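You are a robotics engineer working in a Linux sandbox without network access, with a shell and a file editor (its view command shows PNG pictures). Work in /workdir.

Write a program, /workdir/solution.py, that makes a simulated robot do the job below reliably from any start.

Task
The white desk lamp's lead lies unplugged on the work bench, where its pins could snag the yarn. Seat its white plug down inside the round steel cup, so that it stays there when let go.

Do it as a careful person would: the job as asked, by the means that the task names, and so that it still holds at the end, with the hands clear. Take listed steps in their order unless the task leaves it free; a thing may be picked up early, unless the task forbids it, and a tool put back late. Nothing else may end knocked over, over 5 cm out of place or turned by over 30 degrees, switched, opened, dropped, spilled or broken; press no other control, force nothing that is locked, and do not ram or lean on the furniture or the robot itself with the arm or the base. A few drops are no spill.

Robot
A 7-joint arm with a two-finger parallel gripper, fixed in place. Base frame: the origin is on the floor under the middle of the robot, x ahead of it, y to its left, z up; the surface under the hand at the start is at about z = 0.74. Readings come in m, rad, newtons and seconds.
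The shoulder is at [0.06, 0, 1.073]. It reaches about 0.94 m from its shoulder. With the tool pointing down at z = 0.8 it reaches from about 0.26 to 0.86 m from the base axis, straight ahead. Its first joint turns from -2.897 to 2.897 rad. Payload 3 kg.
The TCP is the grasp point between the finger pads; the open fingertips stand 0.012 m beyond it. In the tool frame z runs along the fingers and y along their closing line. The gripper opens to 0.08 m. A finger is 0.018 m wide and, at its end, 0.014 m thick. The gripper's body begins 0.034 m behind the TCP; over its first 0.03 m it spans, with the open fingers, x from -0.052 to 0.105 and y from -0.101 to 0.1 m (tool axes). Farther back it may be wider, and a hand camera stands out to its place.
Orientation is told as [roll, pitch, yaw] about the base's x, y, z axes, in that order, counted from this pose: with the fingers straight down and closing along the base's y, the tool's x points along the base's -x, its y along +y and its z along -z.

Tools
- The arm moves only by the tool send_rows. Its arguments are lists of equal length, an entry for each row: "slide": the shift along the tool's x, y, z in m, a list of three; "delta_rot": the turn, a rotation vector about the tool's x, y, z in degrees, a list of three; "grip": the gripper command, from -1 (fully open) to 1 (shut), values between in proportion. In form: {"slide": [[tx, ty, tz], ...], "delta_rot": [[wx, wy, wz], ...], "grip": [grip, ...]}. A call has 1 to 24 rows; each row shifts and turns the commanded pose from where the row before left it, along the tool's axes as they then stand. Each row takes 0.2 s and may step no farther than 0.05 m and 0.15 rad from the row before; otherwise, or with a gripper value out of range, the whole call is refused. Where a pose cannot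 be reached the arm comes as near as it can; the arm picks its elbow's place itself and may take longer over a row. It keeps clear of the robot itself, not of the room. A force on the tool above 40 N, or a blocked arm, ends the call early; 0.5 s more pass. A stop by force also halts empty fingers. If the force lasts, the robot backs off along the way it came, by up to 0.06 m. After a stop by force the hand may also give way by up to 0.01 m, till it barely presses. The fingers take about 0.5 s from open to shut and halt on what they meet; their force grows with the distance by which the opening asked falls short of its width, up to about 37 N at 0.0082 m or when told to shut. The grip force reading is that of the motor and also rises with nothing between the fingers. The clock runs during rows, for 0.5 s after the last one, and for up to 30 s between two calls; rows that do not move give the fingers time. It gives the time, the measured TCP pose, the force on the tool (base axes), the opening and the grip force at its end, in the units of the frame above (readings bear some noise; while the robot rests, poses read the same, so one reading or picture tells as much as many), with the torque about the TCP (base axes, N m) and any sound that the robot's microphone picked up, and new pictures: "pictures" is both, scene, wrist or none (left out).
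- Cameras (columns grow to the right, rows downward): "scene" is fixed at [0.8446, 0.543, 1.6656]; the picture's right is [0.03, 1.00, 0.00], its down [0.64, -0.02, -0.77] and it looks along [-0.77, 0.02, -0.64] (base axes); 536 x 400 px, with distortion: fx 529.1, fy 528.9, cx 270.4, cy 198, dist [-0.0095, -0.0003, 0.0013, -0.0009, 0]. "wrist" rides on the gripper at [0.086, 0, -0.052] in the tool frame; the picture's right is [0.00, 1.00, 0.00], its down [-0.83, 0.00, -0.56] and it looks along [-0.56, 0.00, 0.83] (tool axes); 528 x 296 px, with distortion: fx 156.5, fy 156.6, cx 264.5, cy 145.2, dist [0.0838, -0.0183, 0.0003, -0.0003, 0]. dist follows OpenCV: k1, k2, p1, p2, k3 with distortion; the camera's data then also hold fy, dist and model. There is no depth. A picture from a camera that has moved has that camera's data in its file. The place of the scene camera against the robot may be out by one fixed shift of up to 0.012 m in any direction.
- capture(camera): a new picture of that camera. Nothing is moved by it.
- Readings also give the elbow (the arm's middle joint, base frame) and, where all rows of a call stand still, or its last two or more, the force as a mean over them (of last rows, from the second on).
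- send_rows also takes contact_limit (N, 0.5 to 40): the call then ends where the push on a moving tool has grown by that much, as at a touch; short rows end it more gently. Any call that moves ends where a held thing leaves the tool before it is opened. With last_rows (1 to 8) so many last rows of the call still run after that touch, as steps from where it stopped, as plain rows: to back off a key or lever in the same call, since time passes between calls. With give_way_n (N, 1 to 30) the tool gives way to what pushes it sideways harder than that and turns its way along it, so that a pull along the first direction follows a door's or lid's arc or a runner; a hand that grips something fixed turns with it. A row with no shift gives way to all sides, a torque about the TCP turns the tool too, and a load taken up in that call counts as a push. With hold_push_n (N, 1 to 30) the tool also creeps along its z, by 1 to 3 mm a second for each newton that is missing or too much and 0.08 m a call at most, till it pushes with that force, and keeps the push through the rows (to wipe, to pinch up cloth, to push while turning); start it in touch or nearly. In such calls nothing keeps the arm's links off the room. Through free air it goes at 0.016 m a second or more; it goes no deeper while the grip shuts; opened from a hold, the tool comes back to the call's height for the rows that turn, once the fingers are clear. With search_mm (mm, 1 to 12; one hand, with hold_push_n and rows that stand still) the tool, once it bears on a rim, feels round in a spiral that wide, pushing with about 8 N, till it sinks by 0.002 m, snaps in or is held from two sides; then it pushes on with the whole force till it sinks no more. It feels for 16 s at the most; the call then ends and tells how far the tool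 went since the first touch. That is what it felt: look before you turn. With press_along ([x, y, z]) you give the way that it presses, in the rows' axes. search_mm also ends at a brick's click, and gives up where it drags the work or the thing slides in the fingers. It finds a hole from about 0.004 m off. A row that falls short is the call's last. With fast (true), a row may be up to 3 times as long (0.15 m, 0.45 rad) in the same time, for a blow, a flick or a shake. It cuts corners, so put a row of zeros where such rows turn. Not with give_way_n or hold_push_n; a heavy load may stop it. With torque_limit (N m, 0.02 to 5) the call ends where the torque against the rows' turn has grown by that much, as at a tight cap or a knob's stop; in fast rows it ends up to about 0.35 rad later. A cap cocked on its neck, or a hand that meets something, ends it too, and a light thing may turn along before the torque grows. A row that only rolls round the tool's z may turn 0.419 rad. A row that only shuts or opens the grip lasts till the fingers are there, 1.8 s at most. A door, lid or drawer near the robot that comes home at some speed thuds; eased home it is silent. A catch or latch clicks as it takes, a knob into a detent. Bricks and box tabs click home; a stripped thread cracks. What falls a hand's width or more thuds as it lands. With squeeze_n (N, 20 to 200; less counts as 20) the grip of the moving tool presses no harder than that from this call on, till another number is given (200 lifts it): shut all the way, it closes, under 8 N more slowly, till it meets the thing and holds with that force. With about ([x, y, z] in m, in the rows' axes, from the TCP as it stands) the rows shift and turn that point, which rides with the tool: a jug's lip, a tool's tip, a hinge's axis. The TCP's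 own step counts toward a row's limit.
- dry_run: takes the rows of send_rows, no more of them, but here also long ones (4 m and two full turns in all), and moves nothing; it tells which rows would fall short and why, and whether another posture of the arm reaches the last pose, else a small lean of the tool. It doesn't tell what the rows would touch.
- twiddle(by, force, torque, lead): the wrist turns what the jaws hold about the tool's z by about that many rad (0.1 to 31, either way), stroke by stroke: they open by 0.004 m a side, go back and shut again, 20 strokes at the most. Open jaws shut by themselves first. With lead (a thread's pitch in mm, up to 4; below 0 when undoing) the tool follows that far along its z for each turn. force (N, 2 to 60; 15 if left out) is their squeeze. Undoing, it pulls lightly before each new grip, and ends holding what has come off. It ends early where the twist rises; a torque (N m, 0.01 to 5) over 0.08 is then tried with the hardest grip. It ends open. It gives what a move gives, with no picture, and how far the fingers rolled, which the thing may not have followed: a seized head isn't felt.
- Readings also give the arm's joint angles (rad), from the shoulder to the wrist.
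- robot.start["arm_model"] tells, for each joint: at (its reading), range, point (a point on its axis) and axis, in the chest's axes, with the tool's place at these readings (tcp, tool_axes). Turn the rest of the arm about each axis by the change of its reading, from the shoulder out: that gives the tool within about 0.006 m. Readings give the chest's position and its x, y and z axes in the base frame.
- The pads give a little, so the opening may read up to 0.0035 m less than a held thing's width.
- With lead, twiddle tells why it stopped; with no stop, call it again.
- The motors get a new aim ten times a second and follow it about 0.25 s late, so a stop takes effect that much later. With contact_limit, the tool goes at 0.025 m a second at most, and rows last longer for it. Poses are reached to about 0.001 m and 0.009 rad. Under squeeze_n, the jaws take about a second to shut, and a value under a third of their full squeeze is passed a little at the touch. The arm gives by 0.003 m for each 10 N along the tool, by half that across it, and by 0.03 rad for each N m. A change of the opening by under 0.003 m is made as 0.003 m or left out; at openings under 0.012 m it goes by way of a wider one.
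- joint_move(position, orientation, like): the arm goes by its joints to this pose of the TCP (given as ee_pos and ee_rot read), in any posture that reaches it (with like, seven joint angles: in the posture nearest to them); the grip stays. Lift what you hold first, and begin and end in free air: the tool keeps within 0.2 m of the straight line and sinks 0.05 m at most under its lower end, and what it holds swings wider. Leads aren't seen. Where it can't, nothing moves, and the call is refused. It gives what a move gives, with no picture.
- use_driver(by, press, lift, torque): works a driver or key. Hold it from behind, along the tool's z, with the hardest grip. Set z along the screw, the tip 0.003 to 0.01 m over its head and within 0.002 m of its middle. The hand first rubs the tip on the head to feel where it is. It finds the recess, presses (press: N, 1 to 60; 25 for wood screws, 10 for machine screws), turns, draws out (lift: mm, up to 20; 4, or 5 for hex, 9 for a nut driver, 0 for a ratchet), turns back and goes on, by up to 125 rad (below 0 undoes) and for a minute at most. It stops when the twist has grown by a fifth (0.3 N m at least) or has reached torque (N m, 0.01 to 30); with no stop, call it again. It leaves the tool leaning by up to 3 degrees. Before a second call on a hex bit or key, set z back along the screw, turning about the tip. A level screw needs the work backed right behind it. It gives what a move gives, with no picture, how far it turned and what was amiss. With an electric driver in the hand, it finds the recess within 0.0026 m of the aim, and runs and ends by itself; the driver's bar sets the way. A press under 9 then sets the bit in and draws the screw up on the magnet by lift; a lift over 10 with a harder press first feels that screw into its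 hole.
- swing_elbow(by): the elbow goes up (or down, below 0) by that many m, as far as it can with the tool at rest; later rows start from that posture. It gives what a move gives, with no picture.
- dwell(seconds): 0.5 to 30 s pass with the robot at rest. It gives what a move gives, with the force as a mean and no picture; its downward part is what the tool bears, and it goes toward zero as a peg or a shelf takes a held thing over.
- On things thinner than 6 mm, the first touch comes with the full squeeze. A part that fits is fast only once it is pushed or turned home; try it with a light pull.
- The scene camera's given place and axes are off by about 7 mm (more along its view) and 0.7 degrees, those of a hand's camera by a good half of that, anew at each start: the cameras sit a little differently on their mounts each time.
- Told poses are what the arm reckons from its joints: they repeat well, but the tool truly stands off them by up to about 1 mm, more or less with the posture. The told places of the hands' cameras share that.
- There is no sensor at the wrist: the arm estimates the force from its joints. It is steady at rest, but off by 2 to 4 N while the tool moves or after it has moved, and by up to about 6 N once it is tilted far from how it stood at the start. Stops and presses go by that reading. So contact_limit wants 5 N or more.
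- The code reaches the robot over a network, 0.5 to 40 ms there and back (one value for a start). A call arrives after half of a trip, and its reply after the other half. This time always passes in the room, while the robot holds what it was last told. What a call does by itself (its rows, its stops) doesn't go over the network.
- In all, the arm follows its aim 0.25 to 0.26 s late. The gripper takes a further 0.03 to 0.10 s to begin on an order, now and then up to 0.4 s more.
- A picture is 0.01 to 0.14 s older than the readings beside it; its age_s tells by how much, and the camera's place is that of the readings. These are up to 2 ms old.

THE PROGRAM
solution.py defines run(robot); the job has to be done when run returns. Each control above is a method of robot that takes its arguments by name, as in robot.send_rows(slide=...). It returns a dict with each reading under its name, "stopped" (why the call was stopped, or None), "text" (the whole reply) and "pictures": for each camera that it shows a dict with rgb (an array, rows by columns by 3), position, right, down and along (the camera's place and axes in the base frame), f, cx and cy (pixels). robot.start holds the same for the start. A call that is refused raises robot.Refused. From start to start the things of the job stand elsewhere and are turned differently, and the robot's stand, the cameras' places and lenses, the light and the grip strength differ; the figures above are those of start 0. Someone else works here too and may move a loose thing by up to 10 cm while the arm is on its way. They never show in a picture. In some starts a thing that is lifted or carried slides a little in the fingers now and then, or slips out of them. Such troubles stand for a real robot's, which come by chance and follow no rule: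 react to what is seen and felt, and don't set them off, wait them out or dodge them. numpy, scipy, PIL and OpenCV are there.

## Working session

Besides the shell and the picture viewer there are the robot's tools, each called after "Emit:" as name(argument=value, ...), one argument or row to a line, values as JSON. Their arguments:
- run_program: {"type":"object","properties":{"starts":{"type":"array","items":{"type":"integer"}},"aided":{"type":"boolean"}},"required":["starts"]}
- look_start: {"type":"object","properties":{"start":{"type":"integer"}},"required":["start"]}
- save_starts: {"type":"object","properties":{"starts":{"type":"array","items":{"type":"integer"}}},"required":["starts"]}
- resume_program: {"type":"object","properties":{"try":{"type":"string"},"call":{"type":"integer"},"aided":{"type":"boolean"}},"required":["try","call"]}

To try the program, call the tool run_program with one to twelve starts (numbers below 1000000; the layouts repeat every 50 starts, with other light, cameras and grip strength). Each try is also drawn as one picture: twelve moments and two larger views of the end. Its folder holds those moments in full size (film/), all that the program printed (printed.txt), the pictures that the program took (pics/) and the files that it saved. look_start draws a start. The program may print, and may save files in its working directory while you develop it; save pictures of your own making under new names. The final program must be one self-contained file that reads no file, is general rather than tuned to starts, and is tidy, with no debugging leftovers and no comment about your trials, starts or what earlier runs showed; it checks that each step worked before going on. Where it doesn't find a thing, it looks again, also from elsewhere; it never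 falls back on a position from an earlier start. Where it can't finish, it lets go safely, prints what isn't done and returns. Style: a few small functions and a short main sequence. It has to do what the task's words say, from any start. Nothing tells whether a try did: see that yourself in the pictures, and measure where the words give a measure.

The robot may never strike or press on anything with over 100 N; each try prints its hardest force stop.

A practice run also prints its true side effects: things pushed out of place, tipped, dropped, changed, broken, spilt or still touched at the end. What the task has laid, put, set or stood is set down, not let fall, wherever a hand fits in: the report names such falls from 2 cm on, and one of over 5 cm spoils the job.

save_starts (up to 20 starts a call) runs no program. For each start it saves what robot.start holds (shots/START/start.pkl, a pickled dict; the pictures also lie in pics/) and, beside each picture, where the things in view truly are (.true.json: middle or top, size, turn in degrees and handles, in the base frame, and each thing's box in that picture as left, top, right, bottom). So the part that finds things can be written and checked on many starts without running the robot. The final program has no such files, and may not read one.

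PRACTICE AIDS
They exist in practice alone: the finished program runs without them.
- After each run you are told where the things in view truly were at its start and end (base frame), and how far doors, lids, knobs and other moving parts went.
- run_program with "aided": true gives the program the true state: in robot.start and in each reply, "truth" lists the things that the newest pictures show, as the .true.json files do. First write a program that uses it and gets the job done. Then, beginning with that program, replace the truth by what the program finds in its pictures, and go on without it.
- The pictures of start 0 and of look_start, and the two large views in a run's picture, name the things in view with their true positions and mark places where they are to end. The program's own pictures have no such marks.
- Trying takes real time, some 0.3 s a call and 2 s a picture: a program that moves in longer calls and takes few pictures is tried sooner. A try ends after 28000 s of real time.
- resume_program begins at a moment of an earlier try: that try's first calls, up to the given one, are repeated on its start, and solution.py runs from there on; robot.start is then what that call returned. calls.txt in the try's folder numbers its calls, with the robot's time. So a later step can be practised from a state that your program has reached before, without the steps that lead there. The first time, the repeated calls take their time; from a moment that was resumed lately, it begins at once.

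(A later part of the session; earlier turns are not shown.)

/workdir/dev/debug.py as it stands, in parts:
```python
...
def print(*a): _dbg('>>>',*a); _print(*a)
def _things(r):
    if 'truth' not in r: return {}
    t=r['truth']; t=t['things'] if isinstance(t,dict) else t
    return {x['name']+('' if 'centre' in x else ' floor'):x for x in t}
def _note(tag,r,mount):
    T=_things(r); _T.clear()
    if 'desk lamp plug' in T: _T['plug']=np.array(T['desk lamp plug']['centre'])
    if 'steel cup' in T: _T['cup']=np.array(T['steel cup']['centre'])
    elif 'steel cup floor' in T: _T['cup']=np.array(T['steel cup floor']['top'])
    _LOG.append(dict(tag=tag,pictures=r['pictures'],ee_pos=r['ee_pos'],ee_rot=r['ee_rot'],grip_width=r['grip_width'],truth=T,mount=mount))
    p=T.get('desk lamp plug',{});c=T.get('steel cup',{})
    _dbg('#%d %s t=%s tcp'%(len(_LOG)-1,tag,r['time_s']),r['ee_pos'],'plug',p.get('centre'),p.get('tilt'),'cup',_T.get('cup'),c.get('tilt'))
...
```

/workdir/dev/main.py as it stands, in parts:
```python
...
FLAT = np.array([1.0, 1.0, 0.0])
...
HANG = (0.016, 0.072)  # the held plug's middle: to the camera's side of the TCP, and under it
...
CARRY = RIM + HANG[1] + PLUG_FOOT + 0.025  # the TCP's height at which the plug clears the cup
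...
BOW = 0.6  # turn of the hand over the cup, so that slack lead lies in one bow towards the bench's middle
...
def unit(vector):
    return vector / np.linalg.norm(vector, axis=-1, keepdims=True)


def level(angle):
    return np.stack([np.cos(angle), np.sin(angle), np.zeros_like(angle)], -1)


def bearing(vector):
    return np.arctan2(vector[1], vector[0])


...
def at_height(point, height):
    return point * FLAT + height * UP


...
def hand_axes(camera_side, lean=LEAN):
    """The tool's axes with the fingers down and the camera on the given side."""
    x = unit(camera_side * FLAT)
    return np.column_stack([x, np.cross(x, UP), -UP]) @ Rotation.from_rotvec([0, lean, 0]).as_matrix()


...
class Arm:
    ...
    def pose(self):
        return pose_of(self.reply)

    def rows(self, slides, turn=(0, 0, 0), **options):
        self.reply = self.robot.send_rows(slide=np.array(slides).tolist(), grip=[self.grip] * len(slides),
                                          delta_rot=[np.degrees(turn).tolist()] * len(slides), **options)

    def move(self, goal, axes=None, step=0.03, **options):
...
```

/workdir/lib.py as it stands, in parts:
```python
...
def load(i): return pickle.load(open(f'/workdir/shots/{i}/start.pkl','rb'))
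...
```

Emit:
run_program(
  starts=[3,6,57,27],
  aided=true,
)

```text
start 3: the program ran to its end; ended at 222 s after 142 calls; force stops 0; side effects: bench lamp tipped; steel cup was pushed out of place; picture: runs/035_start3/film.png
truly, at the start (base frame, m): desk lamp plug middle [0.11, 0.734, 0.761], turned 2.0 degrees; steel cup top [0.056, 0.536, 0.744], turned -136.0 degrees; steel cup middle [0.056, 0.536, 0.798], turned -136.0 degrees
truly, at the end (base frame, m): desk lamp plug middle [0.045, 0.367, 0.758], turned 109.0 degrees; steel cup top [0.069, 0.414, 0.744], turned -101.0 degrees; desk lamp cord middle [0.004, 0.563, 0.837]; steel cup middle [0.069, 0.414, 0.798], turned -101.0 degrees; woven sample middle [-0.148, 0.727, 0.741], its own corners [[-0.256, 0.621, 0.742], [-0.039, 0.626, 0.741], [-0.042, 0.825, 0.741], [-0.26, 0.821, 0.741]], 100% lying open; pencil middle [-0.285, 0.7, 0.744], turned 88.0 degrees; tool drawer middle [-0.232, 0.536, 0.626], slid to 0.0 (shut 0.0, open 0.3)
truly, parts that move: desk lamp switch slides from 0 (shut) to 2 (open) mm: -0 at the start, -0 to -0 on the way, -0 at the end; yarn scale tare button slides from 0 (shut) to 2 (open) mm: -0 at the start, -0 to -0 on the way, -0 at the end; tool drawer slides from 0 (shut) to 300 (open) mm: 0 at the start, 0 to 0 on the way, 0 at the end
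Trouble: the plug is not seen under the fingers
Trouble: the plug is not seen under the fingers
Trouble: the cup did not arrive
Trouble: the cup is not seen
Trouble: the cup is not seen
Trouble: the cup is not seen
Trouble: the cup is not seen
Trouble: the cup is not seen
Not done: the plug is not seen to be in the cup.
Not done: the cup is not back in its place.

start 6: the program ran to its end; ended at 250 s after 163 calls; force stops 0; side effects: none; picture: runs/035_start6/film.png
truly, at the start (base frame, m): desk lamp plug middle [0.632, 0.477, 0.761], turned -43.0 degrees; steel cup top [0.283, 0.564, 0.744], turned 84.0 degrees; steel cup middle [0.283, 0.564, 0.798], turned 84.0 degrees; old warp slip middle [0.24, 0.771, 0.74], its own corners [[0.171, 0.795, 0.74], [0.252, 0.698, 0.74], [0.31, 0.747, 0.74], [0.229, 0.844, 0.74]], 100% lying open; pencil middle [0.329, 0.732, 0.744], turned 43.0 degrees
truly, at the end (base frame, m): desk lamp plug middle [0.344, 0.6, 0.761], turned -33.0 degrees; steel cup top [0.282, 0.564, 0.744], turned 84.0 degrees; steel cup middle [0.282, 0.564, 0.798], turned 84.0 degrees
truly, parts that move: yarn scale tare button slides from 0 (shut) to 2 (open) mm: -0 at the start, -0 to -0 on the way, -0 at the end; desk lamp switch slides from 0 (shut) to 2 (open) mm: -0 at the start, -0 to -0 on the way, -0 at the end; ball winder crank turns from 0 (shut) to 360 (open) degrees: -0 at the start, -0 to -0 on the way, -0 at the end; tool drawer slides from 0 (shut) to 300 (open) mm: 0 at the start, 0 to 0 on the way, 0 at the end
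Trouble: the plug is not seen under the fingers
Trouble: the plug is not seen
Trouble: the plug is not seen
Trouble: the plug is not seen
Trouble: the plug is not seen
Trouble: the plug is not seen
Trouble: the plug is not seen
Trouble: the plug is not seen
Not done: the plug is not seen to be in the cup.

start 57: the program ran to its end; ended at 208 s after 121 calls; force stops 0; side effects: none; picture: runs/035_start57/film.png
truly, at the start (base frame, m): desk lamp plug middle [0.16, 0.834, 0.761], turned 2.0 degrees; steel cup top [0.067, 0.629, 0.744], turned -5.0 degrees
truly, at the end (base frame, m): desk lamp plug middle [0.066, 0.687, 0.758], turned -6.0 degrees; steel cup top [0.067, 0.629, 0.744], turned -5.0 degrees; steel cup middle [0.067, 0.629, 0.798], turned -5.0 degrees
truly, parts that move: yarn scale tare button slides from 0 (shut) to 2 (open) mm: -0 at the start, -0 to -0 on the way, -0 at the end; desk lamp switch slides from 0 (shut) to 2 (open) mm: -0 at the start, -0 to -0 on the way, -0 at the end; tool drawer slides from 0 (shut) to 300 (open) mm: 0 at the start, 0 to 0 on the way, 0 at the end
Trouble: the plug is not seen under the fingers
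Trouble: the arm does not reach its goal
Trouble: the arm does not reach its goal
Trouble: the arm does not reach its goal
Trouble: the arm does not reach its goal
Trouble: the arm does not reach its goal
Trouble: the arm does not reach its goal
Trouble: the arm does not reach its goal
Not done: the plug is not seen to be in the cup.

start 27: the program ran to its end; ended at 269 s after 174 calls; force stops 0; side effects: bench lamp tipped; steel cup was pushed out of place; picture: runs/035_start27/film.png
truly, at the start (base frame, m): desk lamp plug middle [0.06, 0.784, 0.761], turned 2.0 degrees
truly, at the end (base frame, m): desk lamp plug middle [-0.244, 0.629, 0.761], turned 96.0 degrees; steel cup top [-0.197, 0.465, 0.744], turned -55.0 degrees; steel cup middle [-0.197, 0.465, 0.798], turned -55.0 degrees; desk lamp cord middle [-0.193, 0.771, 0.865]
truly, parts that move: yarn scale tare button slides from 0 (shut) to 2 (open) mm: -0 at the start, -0 to -0 on the way, -0 at the end; desk lamp switch slides from 0 (shut) to 2 (open) mm: -0 at the start, -0 to -0 on the way, -0 at the end; tool drawer slides from 0 (shut) to 300 (open) mm: 0 at the start, 0 to 0 on the way, 0 at the end
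Trouble: the plug is not seen under the fingers
Trouble: the arm does not reach its goal
Trouble: the cup did not arrive
Trouble: the cup is not seen
Trouble: the cup is not seen
Trouble: the cup is not seen
Trouble: the cup is not seen
Trouble: the cup is not seen
Not done: the plug is not seen to be in the cup.
Not done: the cup is not back in its place.
```

View /workdir/runs/035_start3/film.png

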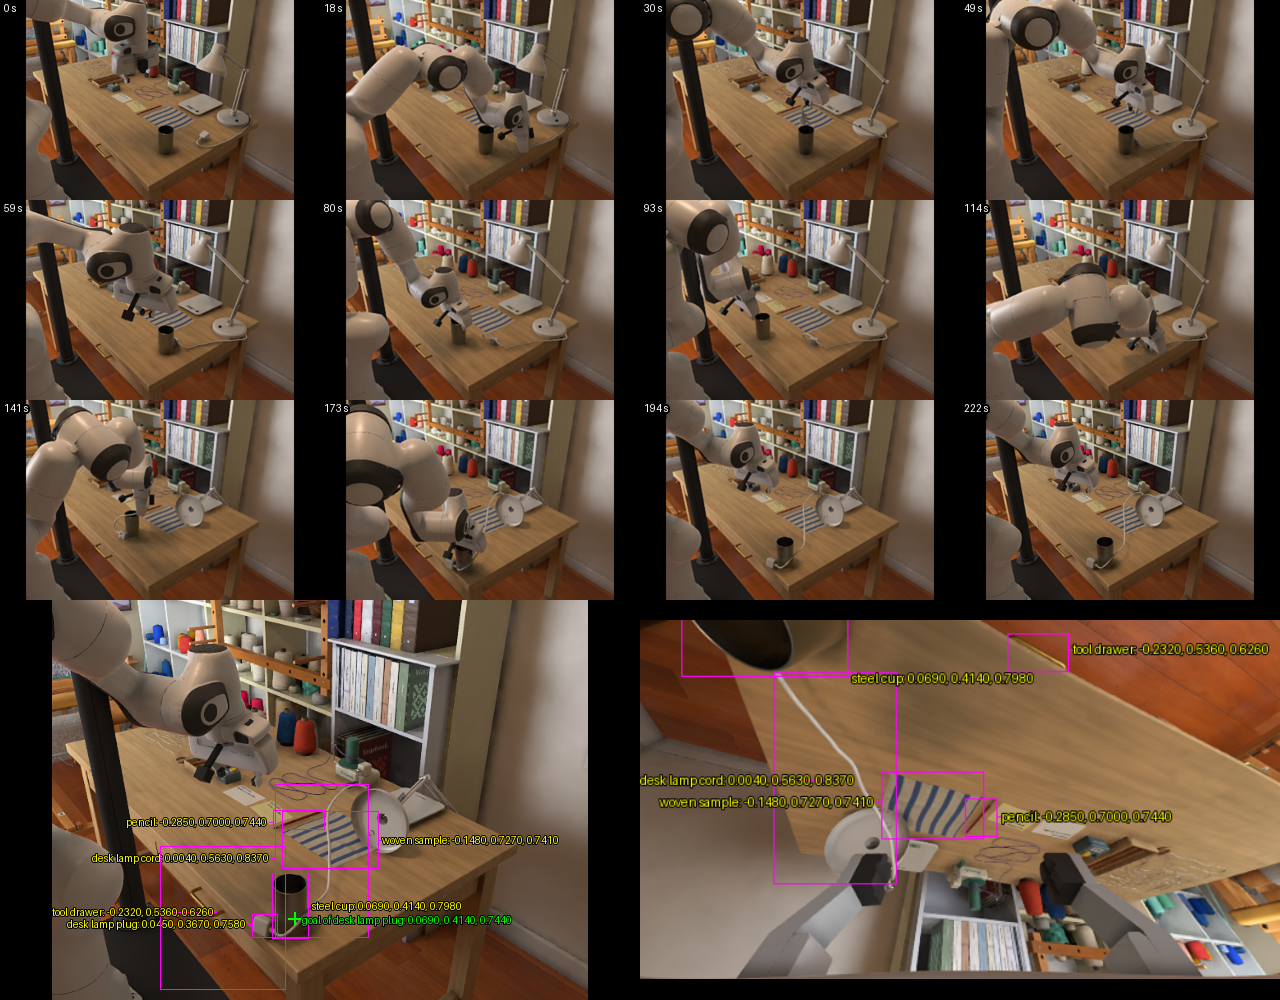

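```bash
cd /workdir && for s in 3 27; do echo == $s; cut -c1-200 runs/035_start$s/dbg.txt | sed -n '8,75p'; done
```

```text
== 3
#3 look_at_plug t=9.6 tcp [0.1368, 0.6014, 0.9548] plug [0.11, 0.734, 0.761] 15 cup [0.056 0.536 0.798] 0
     find_plug err mm [-1.  -0.5  5. ]
     find_cup None
    ! touch_down pick_up t 18.0 [0.147, 0.6873, 0.7535] F [0.4, -1.0, 0.0] w 0.0245 stopped in row 8: the force on the tool changed by as much as was aske 
#4 look_under_hand t=30.5 tcp [0.0534, 0.5481, 0.9815] plug [0.058, 0.531, 0.91] 87 cup [0.056 0.536 0.798] 0
     find_cup err mm [-0.5 -1.6]
#5 look_under_hand t=32.5 tcp [0.0471, 0.5869, 0.9809] plug [0.037, 0.571, 0.91] 81 cup [0.056 0.536 0.798] 0
     find_cup err mm [-0.7 -1. ]
#6 look_under_hand t=35.0 tcp [0.042, 0.6268, 0.9814] plug [0.041, 0.607, 0.911] 79 cup [0.056 0.536 0.798] 0
     find_cup None
>>> Trouble: the plug is not seen under the fingers
#7 look_into_cup t=48.7 tcp [0.0556, 0.5722, 0.9401] plug [0.048, 0.589, 0.758] 90 cup [0.056 0.536 0.798] 0
     find_cup err mm [-0.3 -2.1]
     way out None
#8 look_into_cup t=51.4 tcp [0.0839, 0.5622, 0.9399] plug [0.048, 0.589, 0.758] 90 cup [0.056 0.536 0.798] 0
     find_cup err mm [-0.8 -1.2]
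     way out None
#9 survey t=54.0 tcp [0.0877, 0.434, 1.08] plug [0.048, 0.589, 0.758] 90 cup [0.056 0.536 0.798] 0
     find_cup err mm [ 0.1 -3.3]
     find_plug None
#10 survey t=55.6 tcp [0.0877, 0.4341, 1.08] plug [0.048, 0.589, 0.758] 90 cup [0.056 0.536 0.798] 0
     find_plug None
#11 survey t=58.0 tcp [0.1981, 0.3327, 1.0796] plug [0.048, 0.589, 0.758] 90 cup [0.056 0.536 0.798] 0
     find_plug None
#12 survey t=58.8 tcp [0.1981, 0.3328, 1.0796] plug [0.048, 0.589, 0.758] 90 cup [0.056 0.536 0.798] 0
     find_plug None
#13 survey t=63.4 tcp [-0.066, 0.3363, 1.0812] plug [0.048, 0.589, 0.758] 90 cup [0.056 0.536 0.798] 0
     find_plug err mm [-26.2  -5.    8. ]
#14 look_at_cup t=67.6 tcp [0.0564, 0.503, 0.9656] plug [0.048, 0.589, 0.758] 90 cup [0.056 0.536 0.798] 0
     find_cup err mm [-0.3 -1.7]
#15 shift_cup t=69.4 tcp [0.0561, 0.5227, 0.8996] plug [0.048, 0.589, 0.758] 90 cup [0.056 0.536 0.798] 0
     find_cup err mm [-0.3 -2.1]
    ! touch_down shift_cup t 86.1 [-0.1545, 0.4442, 0.8403] F [-0.6, -0.1, 0.0] w 0.0688 stopped in row 5: the force on the tool changed by as much as was aske 
#16 look_at_cup t=95.4 tcp [-0.1415, 0.4159, 0.9648] plug [0.048, 0.589, 0.758] 90 cup [-0.154  0.446  0.798] 0
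     find_cup err mm [-0.3 -1.7]
#17 survey t=98.3 tcp [0.036, 0.3585, 1.0805] plug [0.048, 0.589, 0.758] 90 cup [-0.154  0.446  0.798] 0
     find_cup err mm [ 0.4 -3.3]
     find_plug err mm [-5.8  5.4  8. ]
#18 look_at_plug t=102.0 tcp [0.1067, 0.5494, 0.9534] plug [0.048, 0.589, 0.758] 90 cup [-0.154  0.446  0.798] 0
     find_plug err mm [-5.7  4.   8. ]
     find_cup None
    ! touch_down pick_up t 110.2 [0.114, 0.6305, 0.7541] F [1.4, 0.3, -0.7] w 0.0245 stopped in row 9: the force on the tool changed by as much as was aske 
#19 look_under_hand t=125.3 tcp [-0.1521, 0.4613, 0.9822] plug [-0.177, 0.386, 0.797] 107 cup [-0.155  0.446  0.798] 0
     find_cup err mm [-0.  -1.9]
     find_hanging_plug None
#20 look_under_hand t=127.4 tcp [-0.1484, 0.4993, 0.9802] plug [-0.169, 0.388, 0.803] 122 cup [-0.155  0.448  0.798] 0
     find_cup None
     find_hanging_plug None
#21 look_under_hand t=129.9 tcp [-0.1432, 0.5414, 0.9805] plug [-0.095, 0.458, 0.799] 117 cup [-0.149  0.494  0.798] 0
     find_cup err mm [-0.1 -1.8]
     find_hanging_plug None
>>> Trouble: the plug is not seen under the fingers
#22 look_into_cup t=145.7 tcp [-0.1718, 0.4788, 0.9397] plug [-0.12, 0.436, 0.758] 90 cup [-0.149  0.494  0.798] 0
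     find_cup err mm [ 0.4 -1.3]
     way out None
#23 look_into_cup t=148.3 tcp [-0.1353, 0.5302, 0.9401] plug [-0.12, 0.436, 0.758] 90 cup [-0.149  0.494  0.798] 0
     find_cup err mm [-0.3 -1.4]
     way out None
#24 survey t=151.6 tcp [0.0492, 0.3596, 1.08] plug [-0.12, 0.436, 0.758] 90 cup [-0.149  0.494  0.798] 0
     find_cup err mm [ 1.3 -3.1]
     find_plug err mm [-4.7  2.2  8. ]
#25 look_at_cup t=156.5 tcp [-0.1368, 0.4635, 0.9644] plug [-0.12, 0.436, 0.758] 90 cup [-0.149  0.494  0.798] 0
     find_cup err mm [ 0.  -1.7]
#26 shift_cup t=158.4 tcp [-0.1438, 0.4812, 0.9009] plug [-0.12, 0.436, 0.758] 90 cup [-0.149  0.494  0.798] 0
     find_cup err mm [ 0.8 -1.9]
#27 look_at_cup t=184.5 tcp [0.0899, 0.3607, 0.9656] plug [0.045, 0.367, 0.758] 70 cup [0.069 0.414 0.798] 0
     find_cup err mm [-0.1 -2.6]
>>> Trouble: the cup did not arrive
== 27
#3 survey t=6.9 tcp [0.0535, 0.4602, 1.0793] plug [0.06, 0.784, 0.761] 15 cup [0.072 0.628 0.798] 0
     find_plug err mm [-10.6  -2.4   5. ]
#4 look_at_cup t=10.5 tcp [0.0734, 0.5945, 0.9647] plug [0.06, 0.784, 0.761] 15 cup [0.072 0.628 0.798] 0
     find_cup err mm [ 0.8 -2.6]
#5 shift_cup t=12.3 tcp [0.073, 0.6137, 0.9001] plug [0.06, 0.784, 0.761] 15 cup [0.072 0.628 0.798] 0
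     find_cup err mm [ 0.8 -1.9]
#6 look_at_cup t=29.0 tcp [0.0725, 0.5162, 0.9653] plug [0.06, 0.784, 0.761] 15 cup [0.073 0.548 0.798] 0
     find_cup err mm [ 0.9 -2.1]
#7 survey t=31.2 tcp [0.0546, 0.4599, 1.08] plug [0.06, 0.784, 0.761] 15 cup [0.073 0.548 0.798] 0
     find_cup err mm [ 1.5 -2.8]
     find_plug err mm [ 2.3 -3.6  5. ]
#8 look_at_plug t=35.0 tcp [0.0979, 0.6501, 0.9549] plug [0.06, 0.784, 0.761] 15 cup [0.073 0.548 0.798] 0
     find_plug err mm [ 1.1 -1.6  5. ]
     find_cup None
#9 look_under_hand t=55.2 tcp [0.0698, 0.5606, 0.9816] plug [0.077, 0.547, 0.911] 88 cup [0.073 0.548 0.798] 0
     find_cup err mm [ 0.6 -1.8]
#10 look_under_hand t=57.3 tcp [0.0574, 0.598, 0.9812] plug [0.049, 0.583, 0.911] 80 cup [0.073 0.548 0.798] 0
     find_cup None
#11 look_under_hand t=59.5 tcp [0.0454, 0.6368, 0.9809] plug [0.047, 0.62, 0.911] 80 cup [0.073 0.548 0.798] 0
     find_cup None
>>> Trouble: the plug is not seen under the fingers
#12 look_into_cup t=74.5 tcp [0.0761, 0.5857, 0.94] plug [0.059, 0.598, 0.758] 90 cup [0.073 0.547 0.798] 0
     find_cup err mm [ 0.  -2.2]
     way out None
#13 look_into_cup t=77.1 tcp [0.1017, 0.572, 0.9403] plug [0.059, 0.598, 0.758] 90 cup [0.073 0.547 0.798] 0
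     find_cup err mm [-0.7 -2.2]
     way out None
#14 survey t=79.8 tcp [0.061, 0.4602, 1.0798] plug [0.059, 0.598, 0.758] 90 cup [0.073 0.547 0.798] 0
     find_cup err mm [ 0.9 -2.6]
     find_plug None
#15 survey t=81.3 tcp [0.0611, 0.4602, 1.0798] plug [0.059, 0.598, 0.758] 90 cup [0.073 0.547 0.798] 0
     find_plug None
#16 survey t=84.2 tcp [0.2083, 0.3278, 1.08] plug [0.059, 0.598, 0.758] 90 cup [0.073 0.547 0.798] 0
     find_plug None
#17 survey t=85.1 tcp [0.2082, 0.3278, 1.08] plug [0.059, 0.598, 0.758] 90 cup [0.073 0.547 0.798] 0
     find_plug None
#18 survey t=89.9 tcp [-0.0551, 0.34, 1.0797] plug [0.059, 0.598, 0.758] 90 cup [0.073 0.547 0.798] 0
     find_plug None
#19 survey t=90.8 tcp [-0.0551, 0.34, 1.0797] plug [0.059, 0.598, 0.758] 90 cup [0.073 0.547 0.798] 0
     find_plug err mm [-27.8  -2.8   8. ]
#20 look_at_cup t=94.9 tcp [0.0739, 0.5148, 0.9658] plug [0.059, 0.598, 0.758] 90 cup [0.073 0.547 0.798] 0
     find_cup err mm [ 0.4 -2. ]
#21 shift_cup t=96.8 tcp [0.0722, 0.533, 0.9] plug [0.059, 0.598, 0.758] 90 cup [0.073 0.547 0.798] 0
     find_cup err mm [ 0.4 -1.3]
#22 look_at_cup t=122.3 tcp [-0.1334, 0.4264, 0.9655] plug [0.058, 0.598, 0.758] 90 cup [-0.147  0.455  0.798] 0
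     find_cup err mm [ 1.5 -1.1]
#23 survey t=125.2 tcp [0.0423, 0.3593, 1.0799] plug [0.058, 0.598, 0.758] 90 cup [-0.147  0.455  0.798] 0
     find_cup err mm [ 3.1 -2.5]
     find_plug err mm [-11.8  -2.9   8. ]
#24 look_at_plug t=129.1 tcp [0.1017, 0.5697, 0.9554] plug [0.058, 0.598, 0.758] 90 cup [-0.147  0.455  0.798] 0
     find_plug err mm [-4.5  7.6  8. ]
     find_cup None
    ! move put_into_cup t 151.1 [-0.1407, 0.4747, 0.9799] F [3.7, 24.4, -7.5] w 0.0052 None 
    ! move rise t 151.8 [-0.1411, 0.4753, 0.9813] F [3.7, 23.9, -7.8] w 0.0052 None 
>>> Trouble: the arm does not reach its goal
#25 look_into_cup t=157.6 tcp [-0.16, 0.4891, 0.9396] plug [-0.124, 0.451, 0.768] 140 cup [-0.125  0.514  0.798] 0
     find_cup err mm [ 1.1 -1. ]
     way out None
#26 look_into_cup t=160.2 tcp [-0.1101, 0.5506, 0.9392] plug [-0.124, 0.451, 0.768] 140 cup [-0.125  0.514  0.798] 0
     find_cup err mm [ 0.7 -1.7]
     way out None
#27 survey t=163.5 tcp [0.0511, 0.3591, 1.0799] plug [-0.124, 0.451, 0.768] 140 cup [-0.125  0.514  0.798] 0
     find_cup err mm [ 2.5 -2.6]
     find_plug err mm [-0.3 -1.6 -2. ]
#28 look_at_cup t=168.4 tcp [-0.1129, 0.4821, 0.964] plug [-0.124, 0.451, 0.768] 140 cup [-0.125  0.514  0.798] 0
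     find_cup err mm [ 1.6 -1.5]
#29 shift_cup t=170.5 tcp [-0.1192, 0.5002, 0.8996] plug [-0.124, 0.451, 0.768] 140 cup [-0.125  0.514  0.798] 0
     find_cup err mm [ 2.  -1.4]
```

```bash
cd /workdir && cat > tmp/lt.py <<'E'
import glob,pickle,numpy as np,sys,re
from multiprocessing import Pool
def one(d):
    try: L=pickle.load(open(d+'/log.pkl','rb'))
    except Exception: return None
    try:
        P=[e['truth']['desk lamp plug'] for e in L if 'desk lamp plug' in e['truth']]
        C=[e['truth']['steel cup']['centre'] for e in L if 'steel cup' in e['truth']]
        A=[e for e in L if e['tag'] in('aim_plug','lower_plug','look_under_hand')]
        if not A: return None
        p=np.array(P[0]['centre']); th=np.radians(round((P[0]['yaw']-2)/45)*45)
        R=np.array([[np.cos(th),np.sin(th)],[-np.sin(th),np.cos(th)]])
        lamps=[e['truth']['desk lamp'] for e in L if 'desk lamp' in e['truth']]
        sw=[e['truth']['desk lamp switch']['centre'] for e in A if 'desk lamp switch' in e['truth']]
        return (int(d.split('start')[1])%50,d[5:],'bench',round(np.degrees(th)),'cup',np.round(R@(np.array(C[0])-p)[:2],2),'hand',np.round(R@(np.array(A[0]['ee_pos'])-p)[:2],2),
          'lamp turn',round((lamps[-1]['yaw']-np.degrees(th)+180)%360-180) if lamps else None,'tilt',max(l.get('tilt',0) for l in lamps) if lamps else None,'sw',np.round(R@(np.array(sw[0])-p)[:2],2) if sw else None, max(s[2] for s in sw) if sw else None)
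    except Exception as x: return (99,d,repr(x))
if __name__=='__main__':
    ds=sorted(glob.glob('runs/0[23]*_start*'))
    for r in sorted([r for r in Pool(8).map(one,ds) if r],key=lambda r:r[:2]): print(*r)
E
python3 tmp/lt.py
```

```text
0 023_start0 bench 0 cup [ 0.03 -0.09] hand [ 0.02 -0.21] lamp turn -79 tilt 0 sw [-0.    0.12] 0.762
0 026_start100 bench 0 cup [ 0.03 -0.09] hand [ 0.02 -0.28] lamp turn -100 tilt 0 sw [-0.01  0.11] 0.762
0 028_start0 bench 0 cup [ 0.03 -0.09] hand [ 0.02 -0.21] lamp turn -79 tilt 0 sw [0.   0.12] 0.762
0 030_start0 bench 0 cup [ 0.03 -0.09] hand [-0.16 -0.16] lamp turn -93 tilt 0 sw [-0.02  0.11] 0.762
0 033_start0 bench 0 cup [ 0.03 -0.09] hand [ 0.01 -0.2 ] lamp turn -76 tilt 0 sw [-0.    0.12] 0.762
0 034_start0 bench 0 cup [ 0.03 -0.09] hand [ 0.01 -0.21] lamp turn -80 tilt 0 sw [-0.01  0.12] 0.762
0 034_start100 bench 0 cup [ 0.03 -0.09] hand [ 0.01 -0.29] lamp turn -104 tilt 0 sw [-0.02  0.1 ] 0.762
1 026_start51 bench 0 cup [-0.07 -0.08] hand [-0.07 -0.2 ] lamp turn -85 tilt 0 sw [-0.01  0.12] 0.762
1 028_start51 bench 0 cup [-0.07 -0.08] hand [-0.07 -0.2 ] lamp turn -84 tilt 0 sw [-0.01  0.12] 0.762
1 030_start51 bench 0 cup [-0.07 -0.08] hand [-0.15 -0.16] lamp turn -92 tilt 0 sw [-0.02  0.12] 0.762
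1 033_start51 bench 0 cup [-0.07 -0.08] hand [-0.08 -0.19] lamp turn -90 tilt 0 sw [-0.01  0.12] 0.762
2 025_start2 bench 0 cup [ 0.04 -0.11] hand [ 0.02 -0.23] lamp turn -85 tilt 0 sw [-0.01  0.12] 0.762
2 028_start52 bench 0 cup [ 0.04 -0.11] hand [ 0.02 -0.22] lamp turn -82 tilt 0 sw [-0.    0.13] 0.762
2 033_start52 bench 0 cup [ 0.04 -0.11] hand [ 0.01 -0.21] lamp turn -81 tilt 0 sw [-0.01  0.12] 0.762
2 034_start52 bench 0 cup [ 0.04 -0.11] hand [ 0.01 -0.21] lamp turn -78 tilt 0 sw [-0.01  0.12] 0.762
3 021_start3 bench 0 cup [-0.05 -0.2 ] hand [-0.05 -0.19] lamp turn -78 tilt 0 sw [-0.    0.13] 0.762
3 034_start3 bench 0 cup [-0.05 -0.2 ] hand [-0.06 -0.19] lamp turn -80 tilt 0 sw [-0.01  0.12] 0.762
3 035_start3 bench 0 cup [-0.05 -0.2 ] hand [-0.06 -0.19] lamp turn -166 tilt 95 sw [-0.01  0.12] 0.774
4 026_start4 bench 0 cup [-0.04 -0.23] hand [-0.03 -0.22] lamp turn -91 tilt 0 sw [-0.01  0.12] 0.762
5 026_start5 bench 0 cup [ 0.01 -0.12] hand [ 0.   -0.22] lamp turn -84 tilt 0 sw [-0.01  0.12] 0.762
5 026_start55 bench 0 cup [ 0.01 -0.12] hand [-0.01 -0.2 ] lamp turn -81 tilt 0 sw [0.   0.13] 0.762
5 028_start105 bench 0 cup [ 0.01 -0.12] hand [-0.01 -0.22] lamp turn -87 tilt 0 sw [-0.01  0.12] 0.762
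5 028_start55 bench 0 cup [ 0.01 -0.12] hand [-0.01 -0.21] lamp turn -81 tilt 0 sw [-0.01  0.13] 0.762
5 030_start105 bench 0 cup [ 0.01 -0.12] hand [-0.14 -0.17] lamp turn -88 tilt 0 sw [-0.02  0.11] 0.762
5 033_start105 bench 0 cup [ 0.01 -0.12] hand [-0.02 -0.21] lamp turn -88 tilt 0 sw [-0.01  0.12] 0.762
5 033_start55 bench 0 cup [ 0.01 -0.12] hand [-0.02 -0.21] lamp turn -88 tilt 0 sw [0.   0.12] 0.762
6 034_start6 bench -45 cup [-0.31 -0.19] hand [-0.3  -0.17] lamp turn -139 tilt 0 sw [-0.06  0.1 ] 0.762
6 035_start6 bench -45 cup [-0.31 -0.19] hand [-0.3  -0.17] lamp turn -137 tilt 0 sw [-0.07  0.09] 0.762
7 023_start7 bench 0 cup [-0.09 -0.2 ] hand [-0.08 -0.19] lamp turn -86 tilt 0 sw [-0.    0.12] 0.762
7 025_start57 bench 0 cup [-0.09 -0.2 ] hand [-0.08 -0.19] lamp turn -88 tilt 0 sw [-0.01  0.12] 0.762
7 034_start57 bench 0 cup [-0.09 -0.2 ] hand [-0.09 -0.19] lamp turn -93 tilt 0 sw [-0.01  0.12] 0.762
7 035_start57 bench 0 cup [-0.09 -0.2 ] hand [-0.09 -0.19] lamp turn -90 tilt 0 sw [-0.01  0.12] 0.762
8 021_start8 bench 0 cup [ 0.04 -0.17] hand [ 0.03 -0.22] lamp turn -81 tilt 0 sw [-0.    0.13] 0.762
8 028_start58 bench 0 cup [ 0.04 -0.17] hand [ 0.03 -0.27] lamp turn -97 tilt 0 sw [-0.01  0.11] 0.762
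8 034_start58 bench 0 cup [ 0.04 -0.17] hand [ 0.02 -0.27] lamp turn -101 tilt 0 sw [-0.01  0.11] 0.762
9 021_start9 bench -45 cup [-0.19 -0.28] hand [-0.18 -0.27] lamp turn -125 tilt 0 sw [-0.04  0.1 ] 0.762
9 034_start9 bench -45 cup [-0.19 -0.28] hand [-0.19 -0.26] lamp turn -128 tilt 0 sw [-0.05  0.09] 0.762
10 021_start10 bench 0 cup [-0.08 -0.28] hand [-0.07 -0.27] lamp turn -108 tilt 0 sw [-0.03  0.11] 0.762
11 021_start11 bench -45 cup [-0.24 -0.3 ] hand [-0.23 -0.28] lamp turn 0 tilt 0 sw None None
13 026_start13 bench 0 cup [-0.07 -0.2 ] hand [-0.06 -0.19] lamp turn -82 tilt 0 sw [-0.01  0.12] 0.762
14 021_start14 bench 0 cup [-0.02 -0.19] hand [-0.01 -0.22] lamp turn -88 tilt 0 sw [-0.01  0.12] 0.762
14 023_start14 bench 0 cup [-0.02 -0.19] hand [-0.01 -0.21] lamp turn -81 tilt 0 sw [-0.01  0.12] 0.762
14 028_start64 bench 0 cup [-0.02 -0.19] hand [-0.02 -0.21] lamp turn -87 tilt 0 sw [-0.    0.12] 0.762
14 034_start64 bench 0 cup [-0.02 -0.19] hand [-0.02 -0.21] lamp turn -86 tilt 0 sw [-0.    0.12] 0.762
15 023_start15 bench 0 cup [-0.11 -0.08] hand [-0.13 -0.16] lamp turn -80 tilt 0 sw [-0.02  0.12] 0.762
15 028_start65 bench 0 cup [-0.11 -0.08] hand [-0.13 -0.15] lamp turn -86 tilt 0 sw [-0.01  0.12] 0.762
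15 030_start65 bench 0 cup [-0.11 -0.08] hand [-0.15 -0.15] lamp turn -91 tilt 0 sw [-0.01  0.12] 0.762
15 033_start65 bench 0 cup [-0.11 -0.08] hand [-0.14 -0.15] lamp turn -90 tilt 0 sw [-0.02  0.12] 0.762
16 025_start16 bench -45 cup [-0.15 -0.18] hand [-0.14 -0.17] lamp turn -90 tilt 0 sw [-0.02  0.12] 0.762
17 021_start17 bench -45 cup [-0.24 -0.33] hand [-0.23 -0.31] lamp turn 0 tilt 0 sw None None
18 026_start18 bench 0 cup [-0.14 -0.2 ] hand [-0.13 -0.19] lamp turn -95 tilt 0 sw [-0.02  0.11] 0.762
19 025_start19 bench -45 cup [-0.22 -0.27] hand [-0.21 -0.26] lamp turn -130 tilt 0 sw [-0.05  0.09] 0.762
20 025_start20 bench 0 cup [ 0.   -0.22] hand [ 0.01 -0.2 ] lamp turn -81 tilt 0 sw [0.   0.13] 0.762
21 025_start21 bench -45 cup [-0.21 -0.2 ] hand [-0.2  -0.19] lamp turn -109 tilt 0 sw [-0.04  0.1 ] 0.762
22 026_start22 bench 0 cup [-0.1  -0.33] hand [-0.1  -0.32] lamp turn 0 tilt 0 sw None None
23 025_start23 bench -45 cup [-0.31 -0.18] hand [-0.3  -0.17] lamp turn -137 tilt 0 sw [-0.06  0.09] 0.762
24 025_start24 bench 0 cup [-0.08 -0.34] hand [-0.07 -0.33] lamp turn 0 tilt 0 sw None None
25 025_start25 bench -45 cup [-0.26 -0.16] hand [-0.24 -0.15] lamp turn -111 tilt 0 sw [-0.05  0.1 ] 0.762
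26 026_start26 bench 0 cup [-0.1  -0.33] hand [-0.09 -0.32] lamp turn 0 tilt 0 sw None None
27 023_start27 bench 0 cup [ 0.01 -0.16] hand [ 0.02 -0.22] lamp turn -84 tilt 0 sw [-0.    0.12] 0.762
27 028_start27 bench 0 cup [ 0.01 -0.16] hand [ 0.02 -0.22] lamp turn -84 tilt 0 sw [-0.    0.12] 0.762
27 030_start27 bench 0 cup [ 0.01 -0.16] hand [-0.15 -0.17] lamp turn -92 tilt 0 sw [-0.02  0.12] 0.762
27 033_start27 bench 0 cup [ 0.01 -0.16] hand [ 0.01 -0.22] lamp turn -86 tilt 0 sw [-0.01  0.12] 0.762
27 034_start27 bench 0 cup [ 0.01 -0.16] hand [ 0.01 -0.22] lamp turn -89 tilt 0 sw [-0.    0.12] 0.762
27 035_start27 bench 0 cup [ 0.01 -0.16] hand [ 0.01 -0.22] lamp turn -152 tilt 92 sw [-0.01  0.12] 0.762
28 026_start28 bench 0 cup [-0.09 -0.3 ] hand [-0.08 -0.29] lamp turn -115 tilt 0 sw [-0.03  0.1 ] 0.762
29 023_start29 bench 0 cup [-0.05 -0.13] hand [-0.06 -0.19] lamp turn -87 tilt 0 sw [-0.01  0.12] 0.762
29 028_start29 bench 0 cup [-0.05 -0.13] hand [-0.06 -0.2 ] lamp turn -87 tilt 0 sw [-0.    0.12] 0.762
29 030_start29 bench 0 cup [-0.05 -0.13] hand [-0.14 -0.16] lamp turn -88 tilt 0 sw [-0.02  0.12] 0.762
29 033_start29 bench 0 cup [-0.05 -0.13] hand [-0.07 -0.19] lamp turn -90 tilt 0 sw [-0.01  0.12] 0.762
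```

```bash
cd /workdir && cat > dev/exp10.py <<'E'

def _st(arm,tag):
    arm.rows([[0,0,0]]*3,pictures='both'); r=arm.reply; T=_things(r)
    l=T.get('desk lamp',{}); s=T.get('desk lamp switch',{})
    _note(tag,r,arm.mount)
    print(tag,r['ee_pos'],'F',r['wrist_force'],'lamp',l.get('centre'),l.get('yaw'),l.get('tilt'),'switch',s.get('centre'),'plug below',np.round(np.array(T['desk lamp plug']['centre'])-r['ee_pos'],3) if 'desk lamp plug' in T else None)
def put_into_cup(arm,cup,lamp):
    facing = bearing(cup - lamp) + BOW
    a=arm.pose()[0]; b=at_height(cup - HANG[0] * level(facing), CARRY)
    _st(arm,'lifted')
    arm.move(a+(b-a)*0.5, hand_axes(level(facing)), step=0.012); _st(arm,'half')
    arm.move(a+(b-a)*0.75, step=0.012); _st(arm,'3/4')
    arm.move(b, step=0.012); _st(arm,'cup')
    for k in range(1,6):
        arm.move(b+0.025*k*unit((cup-lamp)*FLAT), step=0.012); _st(arm,'+%d'%(25*k))
    raise SystemError
_run2=run
def run(robot):
    try: _run2(robot)
    except SystemError: pass
def set_down(*a): raise SystemError
E
cat dev/main.py dev/debug.py dev/exp10.py > solution.py
```

```text
(no output)
```

Emit:
run_program(
  starts=[17,11,24,23],
  aided=true,
)

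```text
start 17: the program ran to its end; ended at 53 s after 36 calls; force stops 0; side effects: bench lamp tipped; picture: runs/036_start17/film.png
truly, at the start (base frame, m): desk lamp plug middle [0.632, 0.477, 0.761], turned -43.0 degrees; steel cup middle [0.235, 0.414, 0.798], turned -80.0 degrees
truly, at the end (base frame, m): desk lamp plug middle [0.185, 0.435, 0.767], turned 82.0 degrees; steel cup middle [0.235, 0.414, 0.798], turned -80.0 degrees; desk lamp cord middle [0.337, 0.484, 0.888]; tool drawer middle [0.25, 0.579, 0.626], slid to 0.0 (shut 0.0, open 0.3); pencil middle [0.329, 0.732, 0.744], turned 43.0 degrees; old warp slip middle [0.24, 0.771, 0.74], its own corners [[0.171, 0.795, 0.74], [0.252, 0.698, 0.74], [0.31, 0.747, 0.74], [0.229, 0.844, 0.74]], 100% lying open
truly, parts that move: yarn scale tare button slides from 0 (shut) to 2 (open) mm: -0 at the start, -0 to -0 on the way, -0 at the end; desk lamp switch slides from 0 (shut) to 2 (open) mm: -0 at the start, -0 to -0 on the way, -0 at the end; tool drawer slides from 0 (shut) to 300 (open) mm: 0 at the start, 0 to 0 on the way, 0 at the end
lifted [0.5582, 0.3675, 0.9757] F [1.1, 1.5, -0.9] lamp [0.684, 0.637, 0.968] -95.0 0 switch [0.751, 0.583, 0.762] plug below [-0.017  0.01  -0.073]
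half [0.4026, 0.3972, 0.9791] F [2.8, 0.8, -2.6] lamp [0.696, 0.652, 0.968] -146.0 0 switch [0.697, 0.566, 0.762] plug below [-0.013 -0.013 -0.073]
3/4 [0.3245, 0.4119, 0.98] F [2.5, -0.6, -1.8] lamp None None None switch [0.67, 0.575, 0.762] plug below [-0.014 -0.012 -0.073]
cup [0.2471, 0.4265, 0.9816] F [0.3, 0.1, -2.1] lamp None None None switch None plug below [-0.014 -0.012 -0.073]
+25 [0.2227, 0.4237, 0.9805] F [2.0, -0.8, -3.3] lamp None None None switch None plug below [-0.015 -0.012 -0.073]
+50 [0.1976, 0.4199, 0.9812] F [3.1, 2.3, -2.0] lamp None None None switch None plug below [-0.015 -0.011 -0.073]
+75 [0.1725, 0.4155, 0.9811] F [1.2, 1.2, -2.8] lamp None None None switch None plug below [-0.015 -0.01  -0.073]
+100 [0.1482, 0.4133, 0.981] F [2.2, 0.5, -1.1] lamp None None None switch None plug below [-0.016 -0.009 -0.073]
+125 [0.125, 0.4093, 0.9814] F [8.4, 2.5, -2.6] lamp None None None switch None plug below [-0.009 -0.016 -0.073]

start 11: the program ran to its end; ended at 50 s after 36 calls; force stops 0; side effects: none; picture: runs/036_start11/film.png
truly, at the start (base frame, m): desk lamp plug middle [0.597, 0.442, 0.761], turned -43.0 degrees; steel cup top [0.218, 0.398, 0.744], turned 94.0 degrees; steel cup middle [0.218, 0.398, 0.798], turned 94.0 degrees
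truly, at the end (base frame, m): desk lamp plug middle [0.064, 0.417, 0.746], turned -71.0 degrees; steel cup top [0.218, 0.398, 0.744], turned 94.0 degrees; steel cup middle [0.218, 0.398, 0.798], turned 94.0 degrees; desk lamp cord middle [0.261, 0.455, 0.753]; tool drawer middle [0.215, 0.544, 0.626], slid to 0.0 (shut 0.0, open 0.3); pencil middle [0.293, 0.697, 0.744], turned 43.0 degrees; old warp slip middle [0.205, 0.735, 0.74], its own corners [[0.135, 0.76, 0.74], [0.216, 0.662, 0.74], [0.275, 0.711, 0.74], [0.193, 0.809, 0.74]], 100% lying open
truly, parts that move: yarn scale tare button slides from 0 (shut) to 2 (open) mm: -0 at the start, -0 to -0 on the way, -0 at the end; desk lamp switch slides from 0 (shut) to 2 (open) mm: -0 at the start, -0 to -0 on the way, -0 at the end; tool drawer slides from 0 (shut) to 300 (open) mm: 0 at the start, 0 to 0 on the way, 0 at the end
lifted [0.522, 0.3309, 0.9755] F [1.2, 1.8, -4.7] lamp [0.65, 0.602, 0.968] -96.0 0 switch [0.716, 0.547, 0.762] plug below [-0.017  0.015 -0.07 ]
half [0.3768, 0.3707, 0.9781] F [3.5, -0.9, -2.5] lamp [0.659, 0.615, 0.968] -142.0 0 switch [0.666, 0.53, 0.762] plug below [-0.014 -0.013 -0.071]
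3/4 [0.3035, 0.3887, 0.9803] F [3.4, 1.1, -1.6] lamp [0.667, 0.618, 0.968] -166.0 0 switch [0.639, 0.537, 0.762] plug below [-0.015 -0.012 -0.071]
cup [0.2297, 0.4089, 0.9812] F [2.1, -0.2, -2.0] lamp None None None switch None plug below [-0.015 -0.011 -0.071]
+25 [0.2065, 0.405, 0.9802] F [3.8, 1.0, -2.5] lamp None None None switch None plug below [-0.013 -0.012 -0.071]
+50 [0.1809, 0.4019, 0.9814] F [4.2, 0.1, -2.2] lamp None None None switch None plug below [-0.014 -0.011 -0.071]
+75 [0.1566, 0.3985, 0.981] F [2.9, -0.1, -2.7] lamp None None None switch None plug below [-0.015 -0.012 -0.071]
+100 [0.1309, 0.3961, 0.9809] F [4.5, -0.6, -3.6] lamp None None None switch None plug below [-0.015 -0.01  -0.071]
+125 [0.1068, 0.3916, 0.9804] F [4.1, 0.2, -3.6] lamp None None None switch None plug below [-0.016 -0.009 -0.071]

start 24: the program ran to its end; ended at 50 s after 36 calls; force stops 0; side effects: none; picture: runs/036_start24/film.png
truly, at the start (base frame, m): desk lamp plug middle [0.16, 0.834, 0.761], turned 2.0 degrees; steel cup middle [0.085, 0.493, 0.798], turned -47.0 degrees
truly, at the end (base frame, m): desk lamp plug middle [0.059, 0.388, 0.59], turned 155.0 degrees; steel cup middle [0.085, 0.493, 0.798], turned -47.0 degrees; desk lamp cord middle [0.054, 0.565, 0.735]
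truly, parts that move: yarn scale tare button slides from 0 (shut) to 2 (open) mm: -0 at the start, -0 to -0 on the way, -0 at the end; desk lamp switch slides from 0 (shut) to 2 (open) mm: -0 at the start, -0 to -0 on the way, -0 at the end; tool drawer slides from 0 (shut) to 300 (open) mm: 0 at the start, 0 to 0 on the way, 0 at the end
lifted [0.1858, 0.7042, 0.975] F [0.9, 2.2, -3.0] lamp [0.084, 0.986, 0.968] -53.0 0 switch [0.17, 0.992, 0.762] plug below [-0.024  0.002 -0.07 ]
half [0.1343, 0.6076, 0.9775] F [-0.1, 2.3, -2.2] lamp [0.077, 1.001, 0.968] -92.0 0 switch [0.148, 0.953, 0.762] plug below [ 0.003 -0.018 -0.073]
3/4 [0.1093, 0.5578, 0.9802] F [0.0, 2.6, -2.2] lamp None None None switch [0.132, 0.94, 0.762] plug below [ 0.001 -0.017 -0.072]
cup [0.0835, 0.5091, 0.9804] F [0.2, 0.8, -2.5] lamp None None None switch None plug below [ 0.001 -0.017 -0.072]
+25 [0.0739, 0.4857, 0.981] F [1.0, 2.0, -2.8] lamp None None None switch None plug below [ 0.001 -0.017 -0.072]
+50 [0.0651, 0.4631, 0.981] F [-0.5, 1.3, -3.1] lamp None None None switch None plug below [-0.    -0.017 -0.072]
+75 [0.0554, 0.4393, 0.9807] F [1.4, 3.2, -1.5] lamp None None None switch None plug below [-0.    -0.017 -0.072]
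+100 [0.0461, 0.4166, 0.9809] F [1.3, 4.0, -3.3] lamp None None None switch None plug below [-0.001 -0.018 -0.072]
+125 [0.0375, 0.3934, 0.9809] F [1.2, 5.7, -3.9] lamp None None None switch None plug below [-0.002 -0.017 -0.072]

start 23: the program ran to its end; ended at 52 s after 36 calls; force stops 0; side effects: none; picture: runs/036_start23/film.png
truly, at the start (base frame, m): desk lamp plug middle [0.668, 0.442, 0.761], turned -43.0 degrees; steel cup top [0.322, 0.53, 0.744], turned -180.0 degrees; steel cup middle [0.322, 0.53, 0.798], turned -180.0 degrees
truly, at the end (base frame, m): desk lamp plug middle [0.224, 0.583, 0.758], turned 88.0 degrees; steel cup top [0.322, 0.53, 0.744], turned -180.0 degrees; steel cup middle [0.322, 0.53, 0.798], turned -180.0 degrees; desk lamp cord middle [0.379, 0.523, 0.809]; old warp slip middle [0.276, 0.735, 0.74], its own corners [[0.206, 0.76, 0.74], [0.287, 0.662, 0.74], [0.346, 0.711, 0.74], [0.264, 0.808, 0.74]], 100% lying open; pencil middle [0.364, 0.697, 0.744], turned 43.0 degrees; tool drawer middle [0.286, 0.544, 0.626], slid to 0.0 (shut 0.0, open 0.3); woven sample middle [0.48, 0.619, 0.741], its own corners [[0.329, 0.62, 0.742], [0.486, 0.471, 0.741], [0.625, 0.615, 0.741], [0.467, 0.764, 0.741]], 100% lying open; warp card middle [0.17, 0.834, 0.74], turned -41.0 degrees; count key middle [0.111, 0.938, 0.775], slid to -0.0 (shut 0.0, open 0.004)
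truly, parts that move: yarn scale tare button slides from 0 (shut) to 2 (open) mm: -0 at the start, -0 to -0 on the way, -0 at the end; desk lamp switch slides from 0 (shut) to 2 (open) mm: -0 at the start, -0 to -0 on the way, -0 at the end; tool drawer slides from 0 (shut) to 300 (open) mm: 0 at the start, 0 to 0 on the way, 0 at the end; count key slides from 0 (shut) to 4 (open) mm: -0 at the start, -0 to -0 on the way, -0 at the end
lifted [0.5886, 0.3364, 0.9748] F [1.0, 3.2, -4.2] lamp [0.72, 0.6, 0.968] -95.0 0 switch [0.788, 0.548, 0.762] plug below [-0.017  0.009 -0.071]
half [0.4612, 0.4392, 0.9773] F [1.2, 0.7, -2.4] lamp [0.72, 0.617, 0.968] -132.0 0 switch [0.743, 0.534, 0.762] plug below [-0.014 -0.008 -0.071]
3/4 [0.3965, 0.4906, 0.9801] F [1.5, 0.8, -1.0] lamp [0.725, 0.627, 0.968] -157.0 0 switch [0.711, 0.542, 0.762] plug below [-0.016 -0.008 -0.072]
cup [0.3322, 0.5418, 0.9808] F [0.3, 0.1, -2.9] lamp [0.735, 0.626, 0.968] 178.0 0 switch [0.686, 0.555, 0.762] plug below [-0.015 -0.007 -0.072]
+25 [0.3084, 0.5447, 0.9814] F [0.7, 0.0, -2.0] lamp [0.738, 0.624, 0.968] 170.0 0 switch [0.68, 0.561, 0.762] plug below [-0.015 -0.007 -0.071]
+50 [0.2831, 0.5464, 0.9809] F [2.3, -0.5, -2.3] lamp None None None switch None plug below [-0.015 -0.006 -0.072]
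+75 [0.2577, 0.5496, 0.9813] F [2.5, 0.8, -2.7] lamp None None None switch None plug below [-0.016 -0.007 -0.071]
+100 [0.233, 0.5505, 0.9808] F [1.3, 0.8, -2.0] lamp None None None switch None plug below [-0.016 -0.006 -0.072]
+125 [0.2082, 0.5538, 0.9815] F [1.2, 1.1, -2.5] lamp None None None switch None plug below [-0.016 -0.006 -0.072]
```

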